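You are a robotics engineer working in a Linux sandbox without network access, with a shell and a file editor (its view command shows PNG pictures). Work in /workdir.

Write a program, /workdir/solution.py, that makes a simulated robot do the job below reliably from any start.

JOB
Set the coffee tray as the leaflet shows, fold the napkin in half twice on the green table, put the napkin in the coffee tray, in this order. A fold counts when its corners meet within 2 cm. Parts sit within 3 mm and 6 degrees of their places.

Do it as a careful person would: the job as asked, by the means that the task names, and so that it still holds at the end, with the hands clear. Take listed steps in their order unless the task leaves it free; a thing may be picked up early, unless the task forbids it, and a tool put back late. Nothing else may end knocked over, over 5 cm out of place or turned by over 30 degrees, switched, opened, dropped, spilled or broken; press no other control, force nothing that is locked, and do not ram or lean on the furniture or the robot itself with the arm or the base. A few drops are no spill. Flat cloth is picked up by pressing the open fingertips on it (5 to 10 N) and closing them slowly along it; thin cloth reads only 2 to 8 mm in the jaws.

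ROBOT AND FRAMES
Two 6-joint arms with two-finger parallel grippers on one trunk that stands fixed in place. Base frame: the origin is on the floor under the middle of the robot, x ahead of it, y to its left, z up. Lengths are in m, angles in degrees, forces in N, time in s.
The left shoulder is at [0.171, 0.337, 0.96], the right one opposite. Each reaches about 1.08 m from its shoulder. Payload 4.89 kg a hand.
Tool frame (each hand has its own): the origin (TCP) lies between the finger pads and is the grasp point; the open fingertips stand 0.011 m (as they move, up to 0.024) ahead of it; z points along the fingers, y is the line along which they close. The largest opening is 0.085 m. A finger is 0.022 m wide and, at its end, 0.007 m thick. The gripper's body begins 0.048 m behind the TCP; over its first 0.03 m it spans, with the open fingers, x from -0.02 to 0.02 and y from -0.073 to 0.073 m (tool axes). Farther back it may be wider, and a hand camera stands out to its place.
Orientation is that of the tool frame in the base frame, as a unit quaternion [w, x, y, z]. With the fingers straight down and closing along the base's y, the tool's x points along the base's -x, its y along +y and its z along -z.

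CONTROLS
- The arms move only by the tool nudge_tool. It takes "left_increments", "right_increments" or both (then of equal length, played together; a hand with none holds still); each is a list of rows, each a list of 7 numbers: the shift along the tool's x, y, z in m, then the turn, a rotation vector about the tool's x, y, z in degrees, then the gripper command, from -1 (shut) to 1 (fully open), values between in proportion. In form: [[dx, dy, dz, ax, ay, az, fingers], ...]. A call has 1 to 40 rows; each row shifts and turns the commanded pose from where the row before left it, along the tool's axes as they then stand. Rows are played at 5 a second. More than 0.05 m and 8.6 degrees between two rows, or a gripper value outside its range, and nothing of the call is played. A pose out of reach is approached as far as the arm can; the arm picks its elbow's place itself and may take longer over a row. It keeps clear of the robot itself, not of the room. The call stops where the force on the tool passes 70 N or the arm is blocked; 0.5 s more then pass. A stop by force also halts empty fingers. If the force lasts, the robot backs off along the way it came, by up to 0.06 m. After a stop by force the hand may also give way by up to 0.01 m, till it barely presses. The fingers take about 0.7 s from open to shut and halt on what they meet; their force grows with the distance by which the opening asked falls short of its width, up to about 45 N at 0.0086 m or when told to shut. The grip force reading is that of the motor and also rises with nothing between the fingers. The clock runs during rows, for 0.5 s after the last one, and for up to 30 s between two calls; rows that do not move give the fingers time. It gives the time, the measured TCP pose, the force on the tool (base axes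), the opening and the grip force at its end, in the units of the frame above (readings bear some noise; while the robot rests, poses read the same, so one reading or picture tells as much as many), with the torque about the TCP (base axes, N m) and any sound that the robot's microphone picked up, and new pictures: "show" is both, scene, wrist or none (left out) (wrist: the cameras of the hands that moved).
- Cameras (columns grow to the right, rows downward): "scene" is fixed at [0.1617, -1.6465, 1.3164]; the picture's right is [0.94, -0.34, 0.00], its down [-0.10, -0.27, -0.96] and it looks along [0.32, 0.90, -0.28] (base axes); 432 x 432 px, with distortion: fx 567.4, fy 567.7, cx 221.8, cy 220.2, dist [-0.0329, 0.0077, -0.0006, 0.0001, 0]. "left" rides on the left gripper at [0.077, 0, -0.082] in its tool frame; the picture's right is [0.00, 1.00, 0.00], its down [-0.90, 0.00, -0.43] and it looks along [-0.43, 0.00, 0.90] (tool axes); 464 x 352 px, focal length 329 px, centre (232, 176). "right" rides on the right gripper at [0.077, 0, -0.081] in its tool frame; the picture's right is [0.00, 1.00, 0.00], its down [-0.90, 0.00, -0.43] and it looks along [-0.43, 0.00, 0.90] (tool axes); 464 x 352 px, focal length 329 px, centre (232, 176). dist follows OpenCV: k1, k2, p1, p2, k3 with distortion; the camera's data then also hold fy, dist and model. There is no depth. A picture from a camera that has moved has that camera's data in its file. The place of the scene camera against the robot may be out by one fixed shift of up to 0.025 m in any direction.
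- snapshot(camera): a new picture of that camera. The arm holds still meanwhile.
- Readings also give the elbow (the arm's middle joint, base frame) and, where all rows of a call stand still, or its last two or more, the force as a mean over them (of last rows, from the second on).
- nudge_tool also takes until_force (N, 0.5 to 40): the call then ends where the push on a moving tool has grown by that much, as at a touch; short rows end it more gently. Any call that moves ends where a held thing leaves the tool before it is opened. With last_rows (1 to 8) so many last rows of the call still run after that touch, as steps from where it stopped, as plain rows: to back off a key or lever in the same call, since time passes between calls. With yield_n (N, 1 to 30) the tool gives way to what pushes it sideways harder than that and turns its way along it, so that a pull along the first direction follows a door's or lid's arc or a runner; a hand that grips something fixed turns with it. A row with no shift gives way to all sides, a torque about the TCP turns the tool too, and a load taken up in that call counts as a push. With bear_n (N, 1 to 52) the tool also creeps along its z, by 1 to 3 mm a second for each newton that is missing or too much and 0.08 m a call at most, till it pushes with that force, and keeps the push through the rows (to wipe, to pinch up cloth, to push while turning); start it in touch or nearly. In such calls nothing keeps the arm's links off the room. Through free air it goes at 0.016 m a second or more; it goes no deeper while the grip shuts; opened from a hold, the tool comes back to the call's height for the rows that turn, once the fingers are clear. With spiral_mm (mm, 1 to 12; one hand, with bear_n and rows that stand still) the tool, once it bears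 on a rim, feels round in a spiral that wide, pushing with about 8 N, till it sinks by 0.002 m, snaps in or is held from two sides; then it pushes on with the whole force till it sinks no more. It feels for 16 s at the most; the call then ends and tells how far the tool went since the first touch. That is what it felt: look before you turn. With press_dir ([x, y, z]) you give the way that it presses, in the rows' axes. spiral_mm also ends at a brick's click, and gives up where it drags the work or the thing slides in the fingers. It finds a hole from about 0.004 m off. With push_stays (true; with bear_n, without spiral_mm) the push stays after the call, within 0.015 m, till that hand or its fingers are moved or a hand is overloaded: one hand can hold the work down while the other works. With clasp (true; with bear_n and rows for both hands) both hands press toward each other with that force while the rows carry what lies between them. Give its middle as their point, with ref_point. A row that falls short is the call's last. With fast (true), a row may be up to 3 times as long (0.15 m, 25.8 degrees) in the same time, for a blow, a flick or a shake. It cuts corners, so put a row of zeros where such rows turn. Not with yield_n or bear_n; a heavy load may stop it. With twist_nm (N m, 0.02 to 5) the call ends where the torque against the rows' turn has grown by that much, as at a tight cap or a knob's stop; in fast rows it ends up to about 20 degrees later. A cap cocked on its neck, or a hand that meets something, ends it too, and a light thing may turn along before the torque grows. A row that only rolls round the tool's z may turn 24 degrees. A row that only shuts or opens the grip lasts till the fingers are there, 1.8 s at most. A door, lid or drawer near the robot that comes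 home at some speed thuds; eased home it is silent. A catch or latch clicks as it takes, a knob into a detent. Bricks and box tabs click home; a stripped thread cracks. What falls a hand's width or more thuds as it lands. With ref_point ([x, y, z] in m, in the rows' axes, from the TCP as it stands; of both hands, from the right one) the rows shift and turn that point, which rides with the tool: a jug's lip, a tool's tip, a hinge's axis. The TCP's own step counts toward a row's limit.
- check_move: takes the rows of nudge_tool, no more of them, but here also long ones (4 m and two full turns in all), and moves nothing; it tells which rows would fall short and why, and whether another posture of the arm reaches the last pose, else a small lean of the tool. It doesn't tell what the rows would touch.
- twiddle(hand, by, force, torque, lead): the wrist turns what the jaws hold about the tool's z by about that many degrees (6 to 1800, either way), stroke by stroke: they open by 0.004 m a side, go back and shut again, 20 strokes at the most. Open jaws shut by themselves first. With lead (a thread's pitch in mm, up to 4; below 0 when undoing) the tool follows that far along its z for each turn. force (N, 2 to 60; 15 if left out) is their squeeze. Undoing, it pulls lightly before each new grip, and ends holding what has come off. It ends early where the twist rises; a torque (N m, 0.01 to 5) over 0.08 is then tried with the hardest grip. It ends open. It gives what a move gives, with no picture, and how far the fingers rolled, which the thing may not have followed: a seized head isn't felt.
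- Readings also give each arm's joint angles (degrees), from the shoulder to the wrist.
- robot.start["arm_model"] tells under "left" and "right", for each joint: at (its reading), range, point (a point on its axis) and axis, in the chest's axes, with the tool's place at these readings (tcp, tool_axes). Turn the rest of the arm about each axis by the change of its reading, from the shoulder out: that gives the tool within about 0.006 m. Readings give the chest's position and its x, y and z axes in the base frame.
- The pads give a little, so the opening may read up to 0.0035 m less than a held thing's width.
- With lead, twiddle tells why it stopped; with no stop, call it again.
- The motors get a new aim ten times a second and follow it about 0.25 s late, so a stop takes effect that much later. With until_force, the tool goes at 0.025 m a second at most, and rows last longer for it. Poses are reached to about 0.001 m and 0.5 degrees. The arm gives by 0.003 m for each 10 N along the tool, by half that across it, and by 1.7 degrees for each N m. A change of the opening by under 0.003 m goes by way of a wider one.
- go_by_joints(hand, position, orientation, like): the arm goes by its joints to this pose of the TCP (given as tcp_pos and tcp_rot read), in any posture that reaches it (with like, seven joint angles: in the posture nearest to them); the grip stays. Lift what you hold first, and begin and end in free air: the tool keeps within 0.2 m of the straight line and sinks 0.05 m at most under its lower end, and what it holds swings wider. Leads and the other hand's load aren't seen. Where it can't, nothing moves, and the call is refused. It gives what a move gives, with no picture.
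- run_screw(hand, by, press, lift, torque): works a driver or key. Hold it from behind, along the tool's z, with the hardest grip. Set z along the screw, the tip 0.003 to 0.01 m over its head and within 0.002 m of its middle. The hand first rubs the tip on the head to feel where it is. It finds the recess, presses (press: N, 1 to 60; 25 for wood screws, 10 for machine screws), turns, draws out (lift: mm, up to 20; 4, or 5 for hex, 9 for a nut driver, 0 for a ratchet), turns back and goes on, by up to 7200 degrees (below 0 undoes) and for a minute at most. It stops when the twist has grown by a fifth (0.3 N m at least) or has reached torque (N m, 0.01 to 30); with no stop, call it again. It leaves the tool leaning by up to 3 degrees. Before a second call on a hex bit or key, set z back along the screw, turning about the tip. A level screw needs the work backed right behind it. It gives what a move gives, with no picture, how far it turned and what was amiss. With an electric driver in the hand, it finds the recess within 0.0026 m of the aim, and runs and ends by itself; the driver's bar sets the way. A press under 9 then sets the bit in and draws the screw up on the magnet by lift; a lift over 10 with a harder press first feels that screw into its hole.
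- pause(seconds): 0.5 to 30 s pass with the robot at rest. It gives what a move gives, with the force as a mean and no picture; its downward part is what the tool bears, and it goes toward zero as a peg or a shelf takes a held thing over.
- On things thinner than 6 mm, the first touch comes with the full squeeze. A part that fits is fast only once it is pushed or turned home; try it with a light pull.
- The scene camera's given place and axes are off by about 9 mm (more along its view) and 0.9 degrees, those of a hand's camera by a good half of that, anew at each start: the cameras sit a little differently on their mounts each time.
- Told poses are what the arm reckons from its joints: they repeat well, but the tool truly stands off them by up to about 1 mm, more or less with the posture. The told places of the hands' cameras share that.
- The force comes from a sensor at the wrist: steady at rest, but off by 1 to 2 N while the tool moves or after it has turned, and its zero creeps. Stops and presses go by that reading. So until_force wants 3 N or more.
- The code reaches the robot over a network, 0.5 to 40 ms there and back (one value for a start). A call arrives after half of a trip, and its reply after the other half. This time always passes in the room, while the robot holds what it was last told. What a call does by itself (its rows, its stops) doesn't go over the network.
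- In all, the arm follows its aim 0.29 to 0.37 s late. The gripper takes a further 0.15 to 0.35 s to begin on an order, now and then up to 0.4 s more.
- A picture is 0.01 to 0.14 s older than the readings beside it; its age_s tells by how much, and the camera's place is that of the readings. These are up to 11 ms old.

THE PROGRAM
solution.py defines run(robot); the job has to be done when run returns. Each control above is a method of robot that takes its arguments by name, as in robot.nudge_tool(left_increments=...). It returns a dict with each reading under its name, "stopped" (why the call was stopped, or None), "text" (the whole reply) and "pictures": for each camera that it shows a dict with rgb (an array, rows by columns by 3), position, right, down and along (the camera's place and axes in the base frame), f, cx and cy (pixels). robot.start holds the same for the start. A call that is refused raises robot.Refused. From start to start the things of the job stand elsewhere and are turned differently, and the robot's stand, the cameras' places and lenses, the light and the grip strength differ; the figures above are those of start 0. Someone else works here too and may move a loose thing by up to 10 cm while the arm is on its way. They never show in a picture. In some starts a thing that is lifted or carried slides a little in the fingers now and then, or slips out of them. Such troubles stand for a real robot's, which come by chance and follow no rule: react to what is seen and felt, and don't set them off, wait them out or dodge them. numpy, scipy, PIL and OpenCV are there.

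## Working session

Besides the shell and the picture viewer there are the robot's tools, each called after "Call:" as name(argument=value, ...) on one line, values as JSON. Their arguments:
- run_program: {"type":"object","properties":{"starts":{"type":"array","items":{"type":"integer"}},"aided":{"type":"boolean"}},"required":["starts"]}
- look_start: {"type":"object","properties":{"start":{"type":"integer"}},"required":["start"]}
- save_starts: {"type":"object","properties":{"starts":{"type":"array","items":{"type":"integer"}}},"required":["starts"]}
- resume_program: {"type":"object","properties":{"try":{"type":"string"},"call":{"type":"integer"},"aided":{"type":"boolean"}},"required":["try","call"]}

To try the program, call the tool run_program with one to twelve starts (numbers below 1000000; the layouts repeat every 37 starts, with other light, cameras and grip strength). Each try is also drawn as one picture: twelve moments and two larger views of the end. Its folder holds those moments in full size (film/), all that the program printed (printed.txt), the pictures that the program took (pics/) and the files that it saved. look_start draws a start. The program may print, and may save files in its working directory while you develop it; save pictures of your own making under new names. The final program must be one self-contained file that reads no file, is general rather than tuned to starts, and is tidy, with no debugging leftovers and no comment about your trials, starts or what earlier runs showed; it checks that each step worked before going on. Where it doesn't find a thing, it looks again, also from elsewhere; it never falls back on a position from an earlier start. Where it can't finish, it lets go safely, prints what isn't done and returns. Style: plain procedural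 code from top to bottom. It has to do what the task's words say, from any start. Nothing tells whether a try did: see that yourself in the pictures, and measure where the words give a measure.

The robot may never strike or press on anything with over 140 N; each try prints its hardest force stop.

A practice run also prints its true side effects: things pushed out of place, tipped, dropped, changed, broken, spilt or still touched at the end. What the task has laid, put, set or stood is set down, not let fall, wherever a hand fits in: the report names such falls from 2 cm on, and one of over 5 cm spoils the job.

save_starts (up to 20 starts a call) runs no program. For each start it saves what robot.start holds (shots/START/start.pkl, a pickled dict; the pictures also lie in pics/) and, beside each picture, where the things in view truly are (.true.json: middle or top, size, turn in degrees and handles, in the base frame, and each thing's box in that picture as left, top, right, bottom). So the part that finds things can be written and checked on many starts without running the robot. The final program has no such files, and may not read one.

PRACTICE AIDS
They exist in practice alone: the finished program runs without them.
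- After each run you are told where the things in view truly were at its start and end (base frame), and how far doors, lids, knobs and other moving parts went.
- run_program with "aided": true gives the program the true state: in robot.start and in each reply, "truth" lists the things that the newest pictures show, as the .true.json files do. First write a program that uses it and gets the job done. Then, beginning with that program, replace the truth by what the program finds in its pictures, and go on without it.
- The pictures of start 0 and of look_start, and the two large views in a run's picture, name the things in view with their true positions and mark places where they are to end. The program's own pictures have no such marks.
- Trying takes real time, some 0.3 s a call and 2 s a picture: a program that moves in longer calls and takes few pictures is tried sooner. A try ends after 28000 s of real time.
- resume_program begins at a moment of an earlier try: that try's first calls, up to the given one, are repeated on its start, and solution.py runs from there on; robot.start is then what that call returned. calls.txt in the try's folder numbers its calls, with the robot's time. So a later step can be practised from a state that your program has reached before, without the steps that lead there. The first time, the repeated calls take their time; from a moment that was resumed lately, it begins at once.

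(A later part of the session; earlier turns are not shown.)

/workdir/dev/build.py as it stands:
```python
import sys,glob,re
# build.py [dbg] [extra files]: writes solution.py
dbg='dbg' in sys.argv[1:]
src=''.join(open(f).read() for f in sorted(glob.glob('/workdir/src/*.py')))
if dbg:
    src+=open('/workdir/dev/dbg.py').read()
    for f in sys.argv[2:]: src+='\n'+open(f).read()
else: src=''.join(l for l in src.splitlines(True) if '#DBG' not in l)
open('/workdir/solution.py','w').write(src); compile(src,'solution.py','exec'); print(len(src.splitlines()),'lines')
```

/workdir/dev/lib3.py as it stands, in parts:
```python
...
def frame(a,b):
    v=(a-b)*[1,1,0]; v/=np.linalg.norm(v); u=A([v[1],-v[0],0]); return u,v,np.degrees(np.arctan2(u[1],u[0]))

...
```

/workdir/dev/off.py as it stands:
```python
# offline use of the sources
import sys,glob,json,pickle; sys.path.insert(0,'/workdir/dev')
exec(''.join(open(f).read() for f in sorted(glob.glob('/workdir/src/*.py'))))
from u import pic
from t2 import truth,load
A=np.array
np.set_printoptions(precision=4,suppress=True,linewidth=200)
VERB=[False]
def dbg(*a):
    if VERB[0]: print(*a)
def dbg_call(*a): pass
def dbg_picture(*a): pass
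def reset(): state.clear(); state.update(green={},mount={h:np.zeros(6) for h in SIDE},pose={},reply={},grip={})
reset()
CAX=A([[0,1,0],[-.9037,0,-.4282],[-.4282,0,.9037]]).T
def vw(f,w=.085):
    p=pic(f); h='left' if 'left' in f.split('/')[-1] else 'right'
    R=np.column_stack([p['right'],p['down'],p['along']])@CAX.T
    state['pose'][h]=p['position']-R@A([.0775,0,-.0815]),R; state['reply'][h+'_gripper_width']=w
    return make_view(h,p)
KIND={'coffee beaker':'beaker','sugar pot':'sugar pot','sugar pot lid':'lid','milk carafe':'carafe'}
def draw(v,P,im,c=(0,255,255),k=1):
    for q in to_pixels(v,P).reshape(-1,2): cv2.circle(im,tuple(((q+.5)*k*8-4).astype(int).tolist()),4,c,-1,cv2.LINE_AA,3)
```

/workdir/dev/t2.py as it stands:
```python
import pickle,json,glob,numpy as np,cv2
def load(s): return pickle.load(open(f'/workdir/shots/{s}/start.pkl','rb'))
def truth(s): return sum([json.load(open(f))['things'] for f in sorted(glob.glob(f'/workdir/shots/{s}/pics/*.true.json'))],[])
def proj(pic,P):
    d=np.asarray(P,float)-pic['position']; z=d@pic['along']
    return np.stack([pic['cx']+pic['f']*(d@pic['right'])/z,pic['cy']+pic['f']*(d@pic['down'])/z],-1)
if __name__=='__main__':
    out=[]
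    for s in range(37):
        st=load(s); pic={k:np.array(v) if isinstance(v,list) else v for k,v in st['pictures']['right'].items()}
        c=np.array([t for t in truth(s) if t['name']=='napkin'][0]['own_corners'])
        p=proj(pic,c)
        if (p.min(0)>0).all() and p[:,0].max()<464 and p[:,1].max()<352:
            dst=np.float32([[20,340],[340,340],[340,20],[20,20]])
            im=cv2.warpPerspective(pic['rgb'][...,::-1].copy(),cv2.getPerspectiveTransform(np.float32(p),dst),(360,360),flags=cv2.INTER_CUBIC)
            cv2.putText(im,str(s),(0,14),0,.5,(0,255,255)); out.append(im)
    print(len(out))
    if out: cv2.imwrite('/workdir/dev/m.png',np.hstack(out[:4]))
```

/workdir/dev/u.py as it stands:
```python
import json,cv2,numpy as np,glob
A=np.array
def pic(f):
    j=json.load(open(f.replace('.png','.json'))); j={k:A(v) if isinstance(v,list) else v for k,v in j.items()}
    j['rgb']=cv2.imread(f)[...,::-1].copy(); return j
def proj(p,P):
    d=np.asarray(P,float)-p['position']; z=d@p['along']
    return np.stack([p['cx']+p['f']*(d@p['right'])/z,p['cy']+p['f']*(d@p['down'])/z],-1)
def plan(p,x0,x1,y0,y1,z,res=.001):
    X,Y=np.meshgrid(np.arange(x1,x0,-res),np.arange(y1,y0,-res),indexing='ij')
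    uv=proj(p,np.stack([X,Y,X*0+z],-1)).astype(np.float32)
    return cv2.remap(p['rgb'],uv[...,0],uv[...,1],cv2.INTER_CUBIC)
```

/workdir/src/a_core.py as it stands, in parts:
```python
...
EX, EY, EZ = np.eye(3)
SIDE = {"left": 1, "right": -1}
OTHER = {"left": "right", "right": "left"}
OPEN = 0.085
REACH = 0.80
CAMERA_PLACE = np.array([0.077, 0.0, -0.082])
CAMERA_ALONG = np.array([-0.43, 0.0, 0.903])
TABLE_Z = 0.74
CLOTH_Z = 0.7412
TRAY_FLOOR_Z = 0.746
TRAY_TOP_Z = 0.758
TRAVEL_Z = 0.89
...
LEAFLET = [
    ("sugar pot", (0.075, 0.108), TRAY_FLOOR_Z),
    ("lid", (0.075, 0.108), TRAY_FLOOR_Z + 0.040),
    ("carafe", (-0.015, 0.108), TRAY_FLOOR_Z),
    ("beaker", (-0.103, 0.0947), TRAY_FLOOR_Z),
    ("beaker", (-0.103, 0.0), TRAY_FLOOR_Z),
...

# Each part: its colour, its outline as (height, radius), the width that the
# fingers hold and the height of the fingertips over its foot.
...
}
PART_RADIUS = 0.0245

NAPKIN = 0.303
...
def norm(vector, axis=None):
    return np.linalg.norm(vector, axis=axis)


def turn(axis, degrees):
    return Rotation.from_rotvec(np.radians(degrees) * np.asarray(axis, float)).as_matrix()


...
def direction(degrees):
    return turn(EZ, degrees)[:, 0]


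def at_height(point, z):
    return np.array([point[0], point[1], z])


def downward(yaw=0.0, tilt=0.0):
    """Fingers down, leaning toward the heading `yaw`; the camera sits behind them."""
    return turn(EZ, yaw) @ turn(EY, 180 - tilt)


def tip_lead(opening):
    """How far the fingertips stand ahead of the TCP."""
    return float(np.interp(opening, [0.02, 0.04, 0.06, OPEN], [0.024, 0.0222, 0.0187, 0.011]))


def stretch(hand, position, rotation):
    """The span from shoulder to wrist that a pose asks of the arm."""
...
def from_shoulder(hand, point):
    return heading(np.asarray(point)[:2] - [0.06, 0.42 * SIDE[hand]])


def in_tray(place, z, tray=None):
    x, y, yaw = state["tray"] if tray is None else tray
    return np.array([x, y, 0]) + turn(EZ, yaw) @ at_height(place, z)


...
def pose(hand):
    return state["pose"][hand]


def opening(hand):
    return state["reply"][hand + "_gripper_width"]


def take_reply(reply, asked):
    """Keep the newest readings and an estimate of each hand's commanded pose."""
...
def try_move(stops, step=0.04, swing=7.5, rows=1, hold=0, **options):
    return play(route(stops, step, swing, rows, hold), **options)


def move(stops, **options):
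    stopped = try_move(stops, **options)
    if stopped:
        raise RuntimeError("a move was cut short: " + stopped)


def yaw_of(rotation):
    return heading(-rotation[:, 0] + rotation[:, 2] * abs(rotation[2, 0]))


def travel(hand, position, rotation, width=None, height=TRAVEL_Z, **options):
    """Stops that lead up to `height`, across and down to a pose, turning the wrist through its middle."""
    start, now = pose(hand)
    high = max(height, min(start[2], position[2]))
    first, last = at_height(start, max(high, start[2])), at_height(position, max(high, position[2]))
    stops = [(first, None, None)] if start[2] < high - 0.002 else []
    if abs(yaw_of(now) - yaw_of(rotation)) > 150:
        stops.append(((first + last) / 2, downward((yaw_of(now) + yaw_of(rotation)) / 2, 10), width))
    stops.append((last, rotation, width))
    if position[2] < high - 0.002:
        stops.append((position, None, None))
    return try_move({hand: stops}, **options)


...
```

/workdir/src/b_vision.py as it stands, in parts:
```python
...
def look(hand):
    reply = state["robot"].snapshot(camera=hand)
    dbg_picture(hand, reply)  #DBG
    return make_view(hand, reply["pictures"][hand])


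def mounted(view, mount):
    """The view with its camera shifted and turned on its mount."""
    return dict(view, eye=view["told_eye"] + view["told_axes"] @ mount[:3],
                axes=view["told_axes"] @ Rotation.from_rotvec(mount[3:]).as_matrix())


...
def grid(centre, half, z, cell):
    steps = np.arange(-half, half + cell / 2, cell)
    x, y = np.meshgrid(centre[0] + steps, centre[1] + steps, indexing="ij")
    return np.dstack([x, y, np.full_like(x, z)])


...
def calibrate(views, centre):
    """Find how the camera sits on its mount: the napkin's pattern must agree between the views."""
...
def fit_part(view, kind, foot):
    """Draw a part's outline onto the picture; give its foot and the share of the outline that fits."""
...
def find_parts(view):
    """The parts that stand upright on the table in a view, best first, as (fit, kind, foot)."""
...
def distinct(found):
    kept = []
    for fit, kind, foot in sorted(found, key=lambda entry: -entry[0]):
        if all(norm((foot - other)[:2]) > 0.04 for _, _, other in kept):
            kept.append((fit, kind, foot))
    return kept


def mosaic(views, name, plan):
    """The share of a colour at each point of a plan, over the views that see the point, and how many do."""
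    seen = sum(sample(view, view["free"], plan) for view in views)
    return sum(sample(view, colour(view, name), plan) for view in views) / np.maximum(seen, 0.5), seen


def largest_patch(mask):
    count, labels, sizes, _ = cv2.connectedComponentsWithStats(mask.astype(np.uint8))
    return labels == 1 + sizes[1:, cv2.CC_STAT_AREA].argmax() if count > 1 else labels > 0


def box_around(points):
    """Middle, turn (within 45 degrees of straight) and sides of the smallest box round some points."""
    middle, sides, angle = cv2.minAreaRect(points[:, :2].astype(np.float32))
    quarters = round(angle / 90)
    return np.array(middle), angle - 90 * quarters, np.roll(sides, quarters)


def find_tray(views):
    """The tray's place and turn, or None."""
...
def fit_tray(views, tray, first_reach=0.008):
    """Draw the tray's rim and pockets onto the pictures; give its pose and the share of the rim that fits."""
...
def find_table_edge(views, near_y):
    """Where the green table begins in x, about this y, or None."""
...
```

```bash
cd /workdir; python - <<'E'
s=open('src/a_core.py').read()
a=s.index('# Each part: its colour'); b=s.index('PART_RADIUS')
s=s[:a]+'''# Each part: its colour, its outline as (height, radius), and how it is held: the
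# width and height of the hold, and how far the fingertips reach past it.
PARTS = {
    "sugar pot": dict(colour="clay", outline=[(0.002, 0.024), (0.0455, 0.024)], width=0.048, hold=0.034, past=0.012),
    "lid": dict(colour="clay", outline=[(0.006, 0.0245), (0.009, 0.0245), (0.016, 0.008), (0.030, 0.008)],
                width=0.016, hold=0.024, past=0.006),
    "carafe": dict(colour="blue", outline=[(0.002, 0.024), (0.045, 0.024), (0.072, 0.0155), (0.0855, 0.0175)],
                   width=0.048, hold=0.037, past=0.010),
    "beaker": dict(colour="white", outline=[(0.002, 0.024), (0.0555, 0.024)], width=0.048, hold=0.038, past=0.015),
}
'''+s[b:]
open('src/a_core.py','w').write(s)
E
cat > src/c_survey.py <<'E'


# ------------------------------------------------------------------ survey

def look_at(hand, target, distance, yaw=0.0, tilt=-10.0):
    """Look at a point from this distance, leaning the hand further out where the arm needs it."""
    for lean in np.arange(tilt, 40, 5.0):
        rotation = downward(yaw, lean)
        position = target - rotation @ (distance * CAMERA_ALONG + CAMERA_PLACE)
        position[2] = max(position[2], TRAVEL_Z)
        if stretch(hand, position, rotation) < REACH - 0.01:
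            break
    while stretch(hand, position, rotation) > REACH - 0.01:
        position = position - 0.01 * direction(from_shoulder(hand, position))
    move({hand: way_to(hand, position, rotation, OPEN)}, step=0.048, swing=8.4, hold=1)
    return look(hand)


def cloth_mask(views, plan):
    """Where a plan shows the checked cloth, and where it is seen at all."""
    cell = plan[1, 0, 0] - plan[0, 0, 0]
    red, seen = mosaic(views, "red", plan)
    bare = mosaic(views, "green", plan)[0] + mosaic(views, "wood", plan)[0]
    near = cv2.dilate((red > 0.5).astype(np.uint8), np.ones((2 * int(0.021 / cell) + 1,) * 2, np.uint8))
    mask = (near > 0) & (bare < 0.5) & (seen > 0.5)
    return largest_patch(cv2.morphologyEx(mask.astype(np.uint8), cv2.MORPH_OPEN, np.ones((3, 3), np.uint8))), seen > 0.5


def napkin_box(views):
    """Middle, turn and sides of the napkin, or None."""
    plan = grid([0.85, 0.0], 0.5, CLOTH_Z, 0.003)
    points = plan[cloth_mask(views, plan)[0]]
    return box_around(points) if len(points) > 1000 else None


def survey_table():
    """Find the tray, the napkin and the table's edge, and calibrate both cameras over the napkin."""
    park("left")
    views = []
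    for count, (x, y) in enumerate([(0.8, -0.3), (0.8, 0.0), (0.95, -0.15), (0.8, -0.55), (0.8, 0.2), (0.65, -0.15)]):
        views.append(look_at("right", np.array([x, y, TABLE_Z]), 0.5, tilt=-5))
        tray, box = find_tray(views), napkin_box(views)
        if count and tray is not None and box is not None and min(box[2]) > NAPKIN - 0.02:
            break
    else:
        raise RuntimeError("the tray and the spread napkin were not both found")
    middle = at_height(box[0], CLOTH_Z)
    for hand in ("right", "left"):
        park(OTHER[hand])
        seen = []
        for shift in (0.0, 0.04, -0.04):
            for yaw, tilt, distance, aside in ((0, -10, 0.36, 0), (-60, -10, 0.3, 0), (0, -20, 0.24, 0.05),
                                               (60, -10, 0.3, 0), (90, -10, 0.3, 0), (0, 0, 0.3, -0.1)):
                target = middle + [shift - 0.05, SIDE[hand] * (0.02 - aside), 0]
                seen.append(look_at(hand, target, distance, SIDE[hand] * yaw, tilt))
            mount = calibrate(seen[-6:], middle)
            if mount is not None:
                break
        else:
            raise RuntimeError(f"the {hand} camera could not be calibrated")
        state["mount"][hand] = mount
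    views = [mounted(view, state["mount"][view["hand"]]) for view in views + seen]
    state["tray"] = fit_tray(views[:2], tray, 0.02)[0]
    state["napkin"] = napkin_box(views)
    state["edge"] = find_table_edge(views, middle[1])
    dbg("survey", state["tray"], state["napkin"], state["edge"])  #DBG
    if state["edge"] is None:
        raise RuntimeError("the table's edge was not found")


def survey_parts():
    """Look over the table until all parts that are not yet in the tray are found."""
    wanted = [kind for kind, _, _ in LEAFLET[len(state["placed"]):]]
    left_of_napkin = state["napkin"][0][1] + NAPKIN / 2
    found = []
    spots = [("left", 0.2, 0.12, 0), ("left", 0.2, 0.36, 0), ("left", 0.36, 0.25, 0), ("left", 0.12, 0.25, 30),
             ("left", 0.2, -0.1, -30), ("left", 0.25, 0.55, 0), ("right", 0.2, -0.2, 0), ("right", 0.2, -0.45, 0)]
    for count, (hand, ahead, aside, yaw) in enumerate(spots):
        park(OTHER[hand])
        view = look_at(hand, np.array([state["edge"] + ahead, left_of_napkin + aside, TABLE_Z]), 0.42, yaw, -5)
        for fit, kind, foot in find_parts(view):
            slant = norm((foot - view["eye"])[:2]) / (view["eye"][2] - TABLE_Z)
            if fit > 0.75 and foot[0] > state["edge"] and not is_placed(foot):
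                found.append((fit - 0.2 * slant, kind, foot))
        parts = []
        for _, kind, foot in distinct(found):
            if sum(part["kind"] == kind for part in parts) < wanted.count(kind):
                parts.append(dict(kind=kind, foot=foot))
        if count and len(parts) == len(wanted):
            break
    state["loose"] = parts
    dbg_parts(parts)  #DBG


def is_placed(foot):
    return any(norm((foot - in_tray(place, z))[:2]) < 0.03 for _, place, z in state["placed"])
E
cat > src/d_parts.py <<'E'


# ------------------------------------------------------------ the coffee set

def obstacles(but=None):
    """Rows of x, y and top height for the parts that stand about."""
    feet = [(part["kind"], part["foot"]) for part in state["loose"] if part is not but]
    feet += [(kind, in_tray(place, z)) for kind, place, z in state["placed"]]
    return np.array([foot + EZ * PARTS[kind]["outline"][-1][0] for kind, foot in feet] + [[9, 9, 0]])


def hand_points(width):
    """Points on the outside of the fingers, the gripper's body and its camera, in the tool frame."""
    points = [(x, side * (width / 2 + 0.007 + 0.024 * depth ** 0.7), tip_lead(width) * (1 - depth) - 0.048 * depth)
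              for x in (-0.012, 0, 0.012) for side in (1, -1) for depth in np.linspace(0, 1, 6)]
    points += [(x, y, -0.05) for x in (-0.02, 0.02) for y in np.linspace(-0.07, 0.07, 7)]
    points += [(x, y, -0.08) for x in (-0.04, 0.04) for y in (-0.04, 0, 0.04)]
    points += [(x, y, z) for x, z in ((0.05, -0.075), (0.075, -0.065), (0.1, -0.06), (0.112, -0.09))
               for y in (-0.025, 0, 0.025)]
    return np.array(points)


def clearance(position, rotation, width, tops):
    points = (position + hand_points(width) @ rotation.T)[:, None]
    beside = norm(points[..., :2] - tops[:, :2], 2) - PART_RADIUS
    above = points[..., 2] - tops[:, 2]
    return np.where(above > 0, np.hypot(np.maximum(beside, 0), above), beside).min()


def hold_position(kind, foot, rotation):
    """Where the TCP is when the hand holds a part that stands on this foot."""
    part = PARTS[kind]
    lean = np.hypot(*rotation[:2, 2])
    return foot + EZ * (part["hold"] + 0.008 * lean) - rotation[:, 2] * (tip_lead(part["width"]) - part["past"])


def plan_hold(hand, kind, foot, tilts, tops, play_room=0.024):
    """The best way to have the hand round a part, as (merit, yaw, tilt), or None."""
    outward = from_shoulder(hand, foot)
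    plans = []
    for tilt in tilts:
        for swing in range(-90, 91, 10):
            rotation = downward(outward + swing, tilt)
            position = hold_position(kind, foot, rotation)
            if stretch(hand, position, rotation) < REACH:
                room = clearance(position, rotation, PARTS[kind]["width"] + play_room, tops)
                if room > 0.003:
                    plans.append((min(room, 0.018) - 0.0003 * tilt - 0.00004 * abs(swing), outward + swing, tilt))
    return max(plans, default=None)


def plan_pick(hand, part):
    tilts = (0, 7, 14, 20) if hand == "right" else (0, 7, 14, 21, 28, 35, 42)
    return plan_hold(hand, part["kind"], part["foot"], tilts, obstacles(part))


def pick(hand, part):
    """Take a part off the table; give the hand's tilt, or None where it is not held."""
    kind, width = part["kind"], PARTS[part["kind"]]["width"]
    park(OTHER[hand])
    for _ in range(4):
        plan = plan_pick(hand, part)
        if plan is None:
            return None
        rotation = downward(*plan[1:])
        above = hold_position(kind, part["foot"], rotation) + EZ * 0.09
        move({hand: way_to(hand, above, rotation, OPEN)}, hold=1)
        view = look(hand)
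        foot, fit = fit_part(view, kind, part["foot"])
        if fit < 0.6 or norm(foot - part["foot"]) > 0.015:
            dbg("not there", kind, fit, foot, part["foot"])  #DBG
            state["loose"] = []
            return None
        shift, part["foot"] = norm(foot - part["foot"]), foot
        if shift < 0.005:
            break
    dbg_found(hand, part, fit, plan)  #DBG
    position = hold_position(kind, part["foot"], rotation)
    over = PARTS[kind]["outline"][-1][0] - PARTS[kind]["hold"] + PARTS[kind]["past"] + 0.004
    move({hand: [(position + EZ * min(over, 0.04), None, width + 0.024)]}, step=0.02)
    if not try_move({hand: [(position, None, None)]}, step=0.01, hold=1, until_force=8):
        move({hand: [(None, None, width - 0.012)]}, rows=5)
        move({hand: [(None, None, 0)]}, rows=2)
        dbg_held(hand, "gripped")  #DBG
        if abs(opening(hand) + 0.0015 - width) < 0.004:
            return plan[2]
    let_go(hand, width)
    state["loose"] = []
    return None


def let_go(hand, width):
    move({hand: [(None, None, width + 0.014)]}, rows=3, hold=2)
    move({hand: [(pose(hand)[0] + EZ * 0.045, None, None)]}, step=0.012)
    move({hand: [(at_height(pose(hand)[0], max(TRAVEL_Z, pose(hand)[0][2])), None, OPEN)]})


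def carry(hand, part, foot, rotation):
    """Bring the held part over a place, no higher than what stands along the way asks; tell if it is still held."""
    start, tops = part["foot"], obstacles(part)
    way = (foot - start)[:2]
    along = np.clip((tops[:, :2] - start[:2]) @ way / max(way @ way, 1e-9), 0, 1)
    near = norm(start[:2] + along[:, None] * way - tops[:, :2], 1) < 0.085
    height = max([TRAY_TOP_Z, foot[2], *tops[near, 2]]) + 0.015
    over_start = hold_position(part["kind"], at_height(start, height), pose(hand)[1])
    over_end = hold_position(part["kind"], at_height(foot, height), rotation)
    stopped = try_move({hand: [(over_start, None, None)]}, step=0.015)
    dbg_held(hand, "lifted")  #DBG
    stopped = stopped or try_move({hand: [(over_end, rotation, None)]}, step=0.025, swing=6, hold=1)
    dbg_held(hand, "carried")  #DBG
    return not stopped and opening(hand) > PARTS[part["kind"]]["width"] - 0.006


def relay_spot(part, tilt):
    """A bare spot beside the napkin where the left hand can set a part down and the right hand can take it."""
    middle, yaw, sides = state["napkin"]
    tops = obstacles(part)
    spots = []
    for x in state["edge"] + np.arange(0.045, 0.3, 0.02):
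        for y in middle[1] + np.arange(0.16, 0.42, 0.02):
            foot = np.array([x, y, TABLE_Z])
            off_napkin = (abs((foot - at_height(middle, 0)) @ turn(EZ, yaw))[:2] - sides / 2).max()
            if off_napkin > 0.04 and norm(tops[:, :2] - foot[:2], 1).min() > 0.07:
                spots.append((norm(foot[:2] - [0.06, -0.42]), x, y))
    plans = []
    for _, x, y in sorted(spots)[:25]:
        foot = np.array([x, y, TABLE_Z])
        take = plan_hold("right", part["kind"], foot, (0, 7, 14), tops)
        give = take and plan_hold("left", part["kind"], foot, (tilt,), tops, 0.014)
        if give:
            plans.append((take[0] + min(give[0] + 0.0003 * tilt, 0.012), x, y, give[1]))
            if plans[-1][0] > 0.027:
                break
    return max(plans, default=None)


def hand_over(part):
    """Move a part that the right hand cannot reach to where it can."""
    plan = plan_pick("left", part)
    if plan is None or relay_spot(part, plan[2]) is None:
        raise RuntimeError(f"the {part['kind']} cannot be reached")
    tilt = pick("left", part)
    if tilt is None:
        return
    _, x, y, yaw = relay_spot(part, tilt)
    foot, rotation = np.array([x, y, TABLE_Z]), downward(yaw, tilt)
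    if carry("left", part, foot, rotation):
        position = hold_position(part["kind"], foot, rotation)
        move({"left": [(position + EZ * 0.02, None, None)]}, step=0.015)
        try_move({"left": [(position - EZ * 0.004, None, None)]}, step=0.004, until_force=4)
        dbg_held("left", "set down")  #DBG
        part["foot"] = foot
    else:
        state["loose"] = []
    let_go("left", PARTS[part["kind"]]["width"])


def seat(part, place, z):
    """Take a part with the right hand and set it into its place; tell whether it sits there."""
    kind = part["kind"]
    tilt = pick("right", part)
    if tilt is None:
        return False
    foot = in_tray(place, z)
    tops = obstacles(part)
    plan = plan_hold("right", kind, foot, (tilt,), tops[norm(tops[:, :2] - foot[:2], 1) > 0.02], 0.014)
    rotation = downward(plan[1], tilt)
    depth = 0.006 if kind == "lid" else TRAY_TOP_Z - TRAY_FLOOR_Z
    if not carry("right", part, foot, rotation):
        state["loose"] = []
        let_go("right", PARTS[kind]["width"])
        return False
    position = hold_position(kind, foot, rotation)
    move({"right": [(position + EZ * (depth + 0.012), None, None)]}, step=0.015, hold=1)
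    dbg_held("right", "over", foot)  #DBG
    try_move({"right": [(position - EZ * 0.004, None, None)]}, step=0.004, until_force=4)
    short = pose("right")[0][2] - position[2]
    dbg("RES insert", kind, round(short * 1000, 1), state["reply"]["right_ft_force"])  #DBG
    if short > depth / 2:
        try_move({"right": [(None, None, None)]}, rows=5, bear_n=8, spiral_mm=4, press_dir=(-rotation[2]).tolist())
        short = pose("right")[0][2] - position[2]
        dbg("RES spiral", kind, round(short * 1000, 1), state["reply"]["text"][:300])  #DBG
    dbg_held("right", "seated", foot)  #DBG
    let_go("right", PARTS[kind]["width"])
    state["loose"] = [other for other in state["loose"] if other is not part]
    view = look_at("right", in_tray((0, 0.02), TRAY_TOP_Z), 0.36)
    tray, fit = fit_tray([view], state["tray"])
    dbg("tray", tray, fit)  #DBG
    dbg_seated(view, kind, foot)  #DBG
    if fit > 0.6:
        state["tray"] = tray
    return short < depth / 2


def set_tray():
    for kind, place, z in LEAFLET:
        for _ in range(10):
            if not any(part["kind"] == kind for part in state["loose"]):
                survey_parts()
            parts = [part for part in state["loose"] if part["kind"] == kind]
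            if not parts:
                raise RuntimeError(f"no {kind} was found standing on the table")
            part = min(parts, key=lambda part: norm(part["foot"][:2] - [0.06, -0.42]))
            if plan_pick("right", part) is None:
                hand_over(part)
            elif seat(part, place, z):
                state["placed"].append((kind, place, z))
                break
        else:
            raise RuntimeError(f"the {kind} could not be set in its place")
E
python - <<'E'
s=open('/workdir/src/a_core.py').read()
a=s.index('def travel'); 
s=s[:a]+'''def way_to(hand, position, rotation, width=None):
    """Stops that lead up over the things on the table, across and down, turning the wrist through its middle."""
    start, now = pose(hand)
    first, last = (at_height(point, max(TRAVEL_Z, point[2])) for point in (start, position))
    stops = [(first, None, None)] if start[2] < TRAVEL_Z - 0.002 else []
    if abs(yaw_of(now) - yaw_of(rotation)) > 150:
        stops.append(((first + last) / 2, downward((yaw_of(now) + yaw_of(rotation)) / 2, 10), width))
    stops.append((last, rotation, width))
    if position[2] < TRAVEL_Z - 0.002:
        stops.append((position, None, None))
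    return stops


def park(hand):
    position = np.array([0.5, 0.62 * SIDE[hand], 1.0])
    if norm(pose(hand)[0] - position) > 0.02:
        move({hand: way_to(hand, position, downward(), OPEN)}, step=0.048, swing=8.4)
'''
open('/workdir/src/a_core.py','w').write(s)
E
cat > src/z_main.py <<'E'


def run(robot):
    state.update(robot=robot, pose={}, green={}, loose=[], placed=[], grip={hand: OPEN for hand in SIDE},
                 mount={hand: np.zeros(6) for hand in SIDE})
    take_reply(robot.start, {})
    dbg_begin(robot)  #DBG
    try:
        survey_table()
        set_tray()
    except (RuntimeError, robot.Refused) as trouble:
        print("Not done:", trouble)
        dbg("RES ERR", trouble)  #DBG
E
cat > dev/dbg.py <<'E'


# ---- development aids
import pickle as _pk, time as _time
np.set_printoptions(precision=4,suppress=True,linewidth=220)
_LOG=open('log.txt','w'); D={'n':0,'truth':[],'views':{}}
_KIND={'coffee beaker':'beaker','sugar pot':'sugar pot','sugar pot lid':'lid','milk carafe':'carafe'}
def dbg(*a): print(*a,file=_LOG,flush=True)
def dbg_begin(robot): D['truth']=robot.start.get('truth',[]); D['aided']='truth' in robot.start; _remember()
def _remember():
    for t in D['truth']:
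        if t['name']=='napkin': D['nap']=np.array(t['own_corners']); D['top']=t['top_z']; D['nap_n']=D['n']
        if t['name']=='coffee tray' and 'centre' in t: D['tray']=t
def dbg_call(asked,options):
    D['n']+=1; r=state['reply']
    for h in asked: dbg('  #%d %.1f'%(D['n'],r['time']),h,asked[h][0],'->',r[h+'_tcp_pos'],r[h+'_ft_force'],r[h+'_gripper_width'],r[h+'_grasp_force'],options or '')
    if r['stopped']: dbg('  stopped',r['stopped'][:110])
def dbg_picture(hand,reply):
    D['n']+=1; D['truth']=reply.get('truth',[]); _remember()
    D['views'][D['n']]=dict(hand=hand,pose=pose(hand),width=opening(hand),mount=state['mount'][hand].copy(),truth=D['truth'],
        state={k:_pk.loads(_pk.dumps(state[k])) for k in ('tray','edge','napkin','loose','placed') if k in state})
    _pk.dump(D['views'],open('views.pkl','wb')); dbg('  #%d picture'%D['n'],hand)
def _near(p,kind=None):
    c=[t for t in D['truth'] if t['name'] in _KIND and kind in(None,_KIND[t['name']])]
    return min(c,key=lambda t:norm(np.array(t['centre'])-p)) if c else None
def _mm(v): return np.round(np.asarray(v)*1000,1).tolist()
def dbg_parts(parts):
    dbg('RES parts',[(p['kind'],p['foot'][:2].round(3).tolist()) for p in parts])
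def dbg_found(hand,part,fit,plan):
    t=_near(part['foot'],part['kind']); D['kind']=part['kind']
    dbg('RES found',hand,part['kind'],part['foot'][:2],'fit %.2f'%fit,'plan',np.round(plan,3),'err',t and _mm((part['foot']-t['centre'])[:2]))
def dbg_held(hand,tag,goal=None):
    if not D['aided']: return
    look(hand); p,R=pose(hand); t=_near(p,D['kind'])
    dbg('RES   ',tag,'#%d'%D['n'],'w',opening(hand),t and (_mm(R.T@(t['centre']-p)),t['tilt']),'' if goal is None or not t else _mm((t['centre']-goal)[:2]))
def dbg_seated(view,kind,foot):
    t=_near(foot,kind); dbg('RES end',kind,t and (t['centre'],t['tilt'],t['foot_top_z']),D.get('tray',{}).get('centre'),D.get('tray',{}).get('yaw'))
E
cat > dev/t8.py <<'E'
exec(open('/workdir/dev/off.py').read())
import time
for s in range(37):
    reset(); T=truth(s); P={(KIND[t['name']],*t['centre'][:2]) for t in T if t['name'] in KIND}
    tr=[t['centre'] for t in T if t['name']=='coffee tray' and 'centre' in t][0]
    state.update(tray=A([*tr[:2],0]),edge=tr[0]-.185,placed=[],loose=[dict(kind=k,foot=A([x,y,.74])) for k,x,y in P],napkin=box_around(A([t for t in T if t['name']=='napkin'][0]['own_corners'])))
    out=[]; t0=time.time()
    for kind,place,z in LEAFLET:
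        part=min([p for p in state['loose'] if p['kind']==kind],key=lambda p:norm(p['foot'][:2]-[.06,-.42]))
        pl=plan_pick('right',part); o=''
        if pl is None:
            pl=plan_pick('left',part); sp=pl and relay_spot(part,pl[2])
            if not sp: out.append('FAIL %s %s'%(kind,pl)); state['loose']=[p for p in state['loose'] if p is not part]; continue
            o='L%d/%.0f>'%(pl[2],pl[0]*1000+.3*pl[2]); part['foot']=A([sp[1],sp[2],.74]); pl=plan_pick('right',part)
        foot=in_tray(place,z); tops=obstacles(part); q=plan_hold('right',kind,foot,(pl[2],),tops[norm(tops[:,:2]-foot[:2],1)>.02],.014)
        out.append(o+'R%d/%.0f'%(pl[2],pl[0]*1000+.3*pl[2])+(':%.0f'%(q[0]*1000+.3*q[2]) if q else ':NONE')); state['loose']=[p for p in state['loose'] if p is not part]; state['placed'].append((kind,place,z))
    print(s,'%.1fs'%(time.time()-t0),' '.join(out))
E
python dev/t8.py
```

```text
0 0.5s R20/17:18 L0/18>R0/16:18 L0/18>R0/16:18 R0/18:18 R20/18:18 L0/18>R0/18:18
1 0.4s R14/18:18 R20/18:18 R20/18:18 R0/18:18 L0/18>R0/18:18 L7/18>R0/18:18
2 0.8s L7/18>R0/18:18 L0/18>R0/18:18 L0/16>R0/18:18 R20/18:18 L0/18>R0/18:18 L0/18>R0/18:18
3 0.5s L0/18>R0/18:18 L0/18>R0/18:18 L7/18>R0/18:18 R0/18:18 R7/18:18 R14/18:18
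4 0.8s L0/18>R0/18:18 L0/18>R0/18:18 L0/18>R0/18:18 R7/18:18 L0/18>R0/18:18 L0/18>R0/18:18
5 0.7s L0/18>R0/18:18 L0/18>R0/18:18 L0/18>R0/18:18 R20/18:18 L0/18>R0/18:18 L0/18>R0/18:18
6 0.6s L0/18>R0/17:18 L0/18>R0/17:18 L0/18>R0/17:18 R0/18:18 R14/18:18 L0/18>R0/18:18
7 1.2s L0/18>R7/17:18 L0/18>R7/17:18 L0/18>R7/17:18 R7/18:18 L0/18>R0/18:18 L14/18>R0/18:18
8 0.6s R7/18:18 L0/18>R0/18:18 L0/18>R0/18:18 R20/18:18 L0/18>R0/18:18 L0/18>R0/18:18
9 0.5s L0/18>R0/18:18 L0/18>R0/18:18 L0/18>R0/18:18 R7/17:18 R14/18:18 R20/18:18
10 0.5s R0/18:18 R0/18:18 L0/18>R0/18:18 R0/18:18 L0/18>R0/18:18 L0/18>R0/18:18
11 0.7s FAIL sugar pot (0.018, np.float64(-2.405319258026447), 0) FAIL lid (0.018, np.float64(7.8300149697505), 0) R20/18:18 R0/18:18 R20/18:18 L0/18>R0/18:18
12 0.9s L0/18>R7/16:18 L0/18>R7/17:18 R0/18:18 R7/18:18 R7/18:18 L0/18>R0/18:18
13 0.7s FAIL sugar pot (0.018, np.float64(10.246411221802962), 0) R14/18:18 L7/18>R7/18:18 L0/18>R7/18:18 L0/18>R7/18:18 L0/18>R7/18:18
14 0.4s L7/18>R0/18:18 L0/18>R0/18:18 R0/18:18 R0/18:18 R0/18:18 R20/18:18
15 0.6s L14/18>R20/16:18 R0/18:18 L0/18>R0/18:18 R7/18:18 R14/18:18 L0/18>R0/18:18
16 0.6s L0/18>R0/16:18 L0/18>R0/16:18 L0/18>R0/16:18 R0/18:18 R14/18:18 L0/18>R0/18:18
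17 0.8s L0/18>R0/18:18 L0/18>R0/18:18 L0/16>R0/18:18 L0/18>R0/18:18 L0/18>R0/18:18 L0/18>R0/18:18
18 0.5s L0/18>R0/18:18 L0/18>R0/18:18 R14/18:18 R0/18:18 R14/18:18 L0/18>R0/18:18
19 0.3s R20/18:18 L0/17>R0/18:18 R14/18:18 R0/18:18 R0/18:18 R7/18:18
20 0.7s R7/18:18 R20/18:18 L0/18>R0/18:18 L0/18>R0/18:18 L0/18>R0/18:18 L0/18>R0/18:18
21 0.7s L0/18>R7/17:18 L0/18>R7/17:18 L0/18>R7/17:18 R0/18:18 L0/18>R0/18:18 L0/18>R0/18:18
22 0.7s R14/18:18 L0/17>R0/18:18 L0/18>R0/18:18 L0/18>R0/18:18 L0/18>R0/18:18 L7/18>R0/18:18
23 0.8s L0/18>R0/16:18 L0/18>R0/16:18 L0/18>R0/16:18 R0/18:18 L0/18>R0/18:18 L0/18>R0/18:18
24 0.4s R14/18:18 L0/18>R0/18:18 R0/16:18 R0/18:18 R0/18:18 L0/18>R0/18:18
25 0.4s R7/18:18 L0/18>R0/15:18 L0/18>R0/15:18 R0/18:18 R0/18:18 R7/18:18
26 0.4s R0/18:18 L0/18>R0/18:18 R7/18:18 R7/18:18 R20/18:18 L0/18>R0/18:18
27 0.8s L0/18>R14/5:18 L0/18>R14/8:18 R0/18:18 R0/18:18 R7/18:18 L0/18>R0/18:18
28 0.9s L0/18>R14/17:18 L0/17>R14/17:18 L0/18>R14/17:18 R0/17:18 R7/18:18 R14/18:18
29 0.7s L7/18>R7/18:18 L0/18>R7/18:18 L0/18>R7/18:18 R20/18:18 L0/18>R7/18:18 L0/18>R7/18:18
30 0.6s R0/18:18 R7/18:18 L0/18>R0/18:18 R7/18:18 L0/18>R0/18:18 L0/18>R0/18:18
31 1.1s L0/18>R20/17:18 L0/18>R20/16:18 L0/18>R20/17:18 R7/18:18 L0/17>R0/18:18 L0/18>R0/18:18
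32 0.7s L0/18>R0/18:18 L0/18>R0/18:18 R0/18:18 R14/18:18 L0/18>R0/18:18 L0/18>R0/18:18
33 0.6s R0/18:18 L0/18>R0/18:18 L0/18>R0/18:18 R7/18:18 L0/18>R0/18:18 L0/18>R0/18:18
34 0.6s L7/18>R0/18:18 L0/18>R0/18:18 R14/18:18 R7/18:18 L0/18>R0/18:18 L0/18>R0/18:18
35 0.8s L0/18>R0/16:18 L0/18>R0/16:18 L0/18>R0/16:18 R0/18:18 L0/18>R0/18:18 L0/18>R0/18:18
36 0.4s R0/18:18 L0/18>R0/18:18 R14/18:18 R0/18:18 R14/18:18 L0/18>R0/18:18
```

```bash
cd /workdir; sed -i 's/tilts = (0, 7, 14, 20) if hand == "right"/tilts = (0, 7, 14, 21) if hand == "right"/; s/foot, (0, 7, 14), tops)/foot, (0, 7, 14, 21), tops)/; s/sorted(spots)\[:25\]/sorted(spots)[:40]/; s/np.arange(0.045, 0.3, 0.02)/np.arange(0.04, 0.3, 0.015)/; s/np.arange(0.16, 0.42, 0.02)/np.arange(0.16, 0.42, 0.015)/; s/off_napkin > 0.04 and norm(tops\[:, :2\] - foot\[:2\], 1).min() > 0.07/off_napkin > 0.036 and norm(tops[:, :2] - foot[:2], 1).min() > 0.066/' src/d_parts.py; python dev/t8.py | awk '/FAIL|NONE|R21\/[0-9]:|\/[0-9]:/ || NR==12 || NR==14'; python dev/build.py dbg
```

```text
11 1.2s L0/18>R21/11:18 L0/18>R21/15:18 R21/18:18 R0/18:18 R21/18:18 L0/18>R0/18:18
13 1.0s L0/18>R21/18:18 R14/18:18 L7/18>R7/18:18 L0/18>R7/18:18 L0/18>R7/18:18 L0/18>R7/18:18
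868 lines
```

Call:
run_program(starts=[0,3,11,13,17,22], aided=true)

```text
start 0: the program ran to its end; ended at 17 s after 13 calls; force stops 0; side effects: none; picture: runs/021_start0/film.png
truly, at the start (base frame, m): coffee beaker middle [0.754, 0.403, 0.768], turned 151.0 degrees; coffee beaker middle [0.666, 0.142, 0.768], turned -98.0 degrees; coffee beaker middle [0.693, 0.317, 0.768], turned -30.0 degrees; sugar pot middle [0.793, 0.215, 0.763], turned 142.0 degrees; sugar pot lid middle [0.85, 0.357, 0.755], turned -86.0 degrees; milk carafe middle [0.934, 0.223, 0.783], turned 125.0 degrees; napkin middle [0.831, -0.041, 0.74], its own corners [[0.65, 0.086, 0.741], [0.702, -0.211, 0.741], [1.002, -0.164, 0.741], [0.949, 0.134, 0.741]], 100% lying open; green table top [0.935, -0.07, 0.74], turned -90.0 degrees; coffee tray top [0.791, -0.411, 0.746], turned -90.0 degrees; coffee tray middle [0.76, -0.38, 0.749], turned -90.0 degrees
truly, at the end (base frame, m): coffee beaker middle [0.754, 0.403, 0.768], turned 151.0 degrees; coffee beaker middle [0.666, 0.142, 0.768], turned -98.0 degrees; coffee beaker middle [0.693, 0.317, 0.768], turned -30.0 degrees; sugar pot middle [0.793, 0.215, 0.763], turned 142.0 degrees; sugar pot lid middle [0.85, 0.357, 0.755], turned -86.0 degrees; milk carafe middle [0.934, 0.223, 0.783], turned 125.0 degrees; napkin middle [0.831, -0.041, 0.74], its own corners [[0.65, 0.086, 0.741], [0.702, -0.211, 0.741], [1.002, -0.164, 0.741], [0.949, 0.134, 0.741]], 100% lying open; green table top [0.935, -0.07, 0.74], turned -90.0 degrees; coffee tray top [0.791, -0.411, 0.746], turned -90.0 degrees
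Not done: the tray and the spread napkin were not both found

start 3: the program ran to its end; ended at 373 s after 232 calls; force stops 0; side effects: none; picture: runs/021_start3/film.png
truly, at the start (base frame, m): coffee beaker middle [0.668, 0.148, 0.768], turned -173.0 degrees; coffee beaker middle [0.815, 0.132, 0.768], turned 20.0 degrees; coffee beaker middle [0.705, 0.28, 0.768], turned 98.0 degrees; sugar pot middle [0.884, 0.322, 0.763], turned -67.0 degrees; sugar pot lid middle [0.781, 0.395, 0.755], turned 24.0 degrees; milk carafe middle [0.936, 0.145, 0.783], turned -100.0 degrees; napkin middle [0.822, -0.111, 0.74], its own corners [[0.656, 0.036, 0.741], [0.675, -0.266, 0.741], [0.978, -0.253, 0.741], [0.959, 0.049, 0.741]], 100% lying open; green table top [0.935, -0.12, 0.74], turned -90.0 degrees; coffee tray top [0.791, -0.461, 0.746], turned -90.0 degrees; coffee tray middle [0.76, -0.43, 0.749], turned -90.0 degrees
truly, at the end (base frame, m): coffee beaker middle [0.664, -0.34, 0.774], turned 143.0 degrees; coffee beaker middle [0.662, -0.435, 0.774], turned -17.0 degrees; coffee beaker middle [0.665, -0.436, 0.83], turned 43.0 degrees; sugar pot middle [0.843, -0.332, 0.769], turned -129.0 degrees; sugar pot lid middle [0.843, -0.332, 0.8], turned -42.0 degrees; milk carafe middle [0.752, -0.329, 0.789], turned -153.0 degrees; napkin middle [0.822, -0.111, 0.74], its own corners [[0.656, 0.036, 0.741], [0.675, -0.266, 0.741], [0.978, -0.253, 0.741], [0.959, 0.049, 0.741]], 100% lying open; green table top [0.935, -0.12, 0.74], turned -90.0 degrees; coffee tray top [0.795, -0.469, 0.746], turned -91.0 degrees; coffee tray middle [0.764, -0.437, 0.749], turned -91.0 degrees
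Not done: no beaker was found standing on the table

start 11: the program ran to its end; ended at 18 s after 13 calls; force stops 0; side effects: none; picture: runs/021_start11/film.png
truly, at the start (base frame, m): coffee beaker middle [0.64, 0.257, 0.768], turned 98.0 degrees; coffee beaker middle [0.613, 0.377, 0.768], turned 143.0 degrees; coffee beaker middle [0.704, 0.511, 0.768], turned -69.0 degrees; sugar pot middle [0.798, 0.389, 0.763], turned -154.0 degrees; sugar pot lid middle [0.809, 0.523, 0.755], turned -113.0 degrees; milk carafe middle [0.743, 0.266, 0.783], turned 41.0 degrees; napkin middle [0.746, 0.03, 0.74], its own corners [[0.585, 0.182, 0.741], [0.594, -0.12, 0.741], [0.897, -0.116, 0.741], [0.888, 0.186, 0.741]], 100% lying open; green table top [0.935, 0.03, 0.74], turned -90.0 degrees; coffee tray top [0.791, -0.311, 0.746], turned -90.0 degrees; coffee tray middle [0.76, -0.28, 0.749], turned -90.0 degrees
truly, at the end (base frame, m): coffee beaker middle [0.64, 0.257, 0.768], turned 98.0 degrees; coffee beaker middle [0.613, 0.377, 0.768], turned 143.0 degrees; coffee beaker middle [0.704, 0.511, 0.768], turned -69.0 degrees; sugar pot middle [0.798, 0.389, 0.763], turned -154.0 degrees; sugar pot lid middle [0.809, 0.523, 0.755], turned -113.0 degrees; milk carafe middle [0.743, 0.266, 0.783], turned 41.0 degrees; napkin middle [0.746, 0.03, 0.74], its own corners [[0.585, 0.182, 0.741], [0.594, -0.12, 0.741], [0.897, -0.116, 0.741], [0.888, 0.186, 0.741]], 100% lying open; green table top [0.935, 0.03, 0.74], turned -90.0 degrees; coffee tray top [0.791, -0.311, 0.746], turned -90.0 degrees; coffee tray middle [0.76, -0.28, 0.749], turned -90.0 degrees
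Not done: the tray and the spread napkin were not both found

start 13: the program ran to its end; ended at 17 s after 13 calls; force stops 0; side effects: none; picture: runs/021_start13/film.png
truly, at the start (base frame, m): coffee beaker middle [0.805, 0.554, 0.768], turned 17.0 degrees; coffee beaker middle [0.903, 0.3, 0.768], turned 43.0 degrees; coffee beaker middle [0.845, 0.413, 0.768], turned -146.0 degrees; sugar pot middle [0.923, 0.576, 0.763], turned -163.0 degrees; sugar pot lid middle [0.763, 0.245, 0.755], turned 52.0 degrees; milk carafe middle [0.99, 0.397, 0.783], turned -138.0 degrees; napkin middle [0.919, 0.057, 0.74], its own corners [[0.767, 0.219, 0.741], [0.758, -0.083, 0.741], [1.061, -0.098, 0.741], [1.071, 0.204, 0.741]], 100% lying open; green table top [1.035, 0.03, 0.74], turned -90.0 degrees; coffee tray top [0.891, -0.311, 0.746], turned -90.0 degrees; coffee tray middle [0.86, -0.28, 0.749], turned -90.0 degrees
truly, at the end (base frame, m): coffee beaker middle [0.805, 0.554, 0.768], turned 17.0 degrees; coffee beaker middle [0.903, 0.3, 0.768], turned 43.0 degrees; coffee beaker middle [0.845, 0.413, 0.768], turned -146.0 degrees; sugar pot middle [0.923, 0.576, 0.763], turned -163.0 degrees; sugar pot lid middle [0.763, 0.245, 0.755], turned 52.0 degrees; milk carafe middle [0.99, 0.397, 0.783], turned -138.0 degrees; napkin middle [0.919, 0.057, 0.74], its own corners [[0.767, 0.219, 0.741], [0.758, -0.083, 0.741], [1.061, -0.098, 0.741], [1.071, 0.204, 0.741]], 100% lying open; green table top [1.035, 0.03, 0.74], turned -90.0 degrees; coffee tray top [0.891, -0.311, 0.746], turned -90.0 degrees
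Not done: the tray and the spread napkin were not both found

start 17: the program ran to its end; ended at 396 s after 273 calls; force stops 0; side effects: none; picture: runs/021_start17/film.png
truly, at the start (base frame, m): coffee beaker middle [0.673, 0.361, 0.768], turned 173.0 degrees; coffee beaker middle [0.914, 0.311, 0.768], turned -24.0 degrees; coffee beaker middle [0.779, 0.413, 0.768], turned 6.0 degrees; sugar pot middle [0.791, 0.557, 0.763], turned -179.0 degrees; sugar pot lid middle [0.697, 0.588, 0.755], turned -37.0 degrees; milk carafe middle [0.781, 0.331, 0.783], turned 75.0 degrees; napkin middle [0.787, 0.087, 0.74], its own corners [[0.627, 0.241, 0.741], [0.633, -0.061, 0.741], [0.937, -0.061, 0.741], [0.931, 0.241, 0.741]], 100% lying open; green table top [0.935, 0.08, 0.74], turned -90.0 degrees; coffee tray top [0.791, -0.261, 0.746], turned -90.0 degrees; coffee tray middle [0.76, -0.23, 0.749], turned -90.0 degrees
truly, at the end (base frame, m): coffee beaker middle [0.66, -0.137, 0.774], turned 138.0 degrees; coffee beaker middle [0.66, -0.328, 0.774], turned -82.0 degrees; coffee beaker middle [0.66, -0.232, 0.774], turned -41.0 degrees; sugar pot middle [0.838, -0.125, 0.769], turned 137.0 degrees; sugar pot lid middle [0.839, -0.125, 0.8], turned -96.0 degrees; milk carafe middle [0.748, -0.125, 0.789], turned 91.0 degrees; napkin middle [0.787, 0.087, 0.74], its own corners [[0.627, 0.241, 0.741], [0.633, -0.061, 0.741], [0.937, -0.061, 0.741], [0.931, 0.241, 0.741]], 100% lying open; green table top [0.935, 0.08, 0.74], turned -90.0 degrees; coffee tray top [0.793, -0.263, 0.746], turned -90.0 degrees; coffee tray middle [0.763, -0.232, 0.749], turned -90.0 degrees

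start 22: the program ran to its end; ended at 157 s after 102 calls; force stops 0; side effects: none; picture: runs/021_start22/film.png
truly, at the start (base frame, m): coffee beaker middle [0.818, 0.241, 0.768], turned -110.0 degrees; coffee beaker middle [0.974, 0.391, 0.768], turned 144.0 degrees; coffee beaker middle [0.782, 0.48, 0.768], turned 55.0 degrees; sugar pot middle [0.676, 0.307, 0.763], turned 29.0 degrees; sugar pot lid middle [0.899, 0.313, 0.755], turned -98.0 degrees; milk carafe middle [0.772, 0.316, 0.783], turned -103.0 degrees; napkin middle [0.84, -0.005, 0.74], its own corners [[0.695, 0.163, 0.741], [0.673, -0.139, 0.741], [0.976, -0.166, 0.741], [0.997, 0.135, 0.741]], 100% lying open; green table top [0.935, -0.02, 0.74], turned -90.0 degrees; coffee tray top [0.791, -0.361, 0.746], turned -90.0 degrees; coffee tray middle [0.76, -0.33, 0.749], turned -90.0 degrees
truly, at the end (base frame, m): coffee beaker middle [0.818, 0.241, 0.768], turned -110.0 degrees; coffee beaker middle [0.974, 0.391, 0.768], turned 144.0 degrees; coffee beaker middle [0.782, 0.48, 0.768], turned 55.0 degrees; sugar pot middle [0.836, -0.221, 0.769], turned -1.0 degrees; sugar pot lid middle [0.623, 0.213, 0.755], turned -116.0 degrees; milk carafe middle [0.772, 0.316, 0.783], turned -103.0 degrees; napkin middle [0.84, -0.005, 0.74], its own corners [[0.695, 0.163, 0.741], [0.673, -0.139, 0.741], [0.976, -0.166, 0.741], [0.997, 0.135, 0.741]], 100% lying open; green table top [0.935, -0.02, 0.74], turned -90.0 degrees; coffee tray top [0.791, -0.361, 0.746], turned -90.0 degrees; coffee tray middle [0.76, -0.33, 0.749], turned -90.0 degrees
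Not done: no lid was found standing on the table
```

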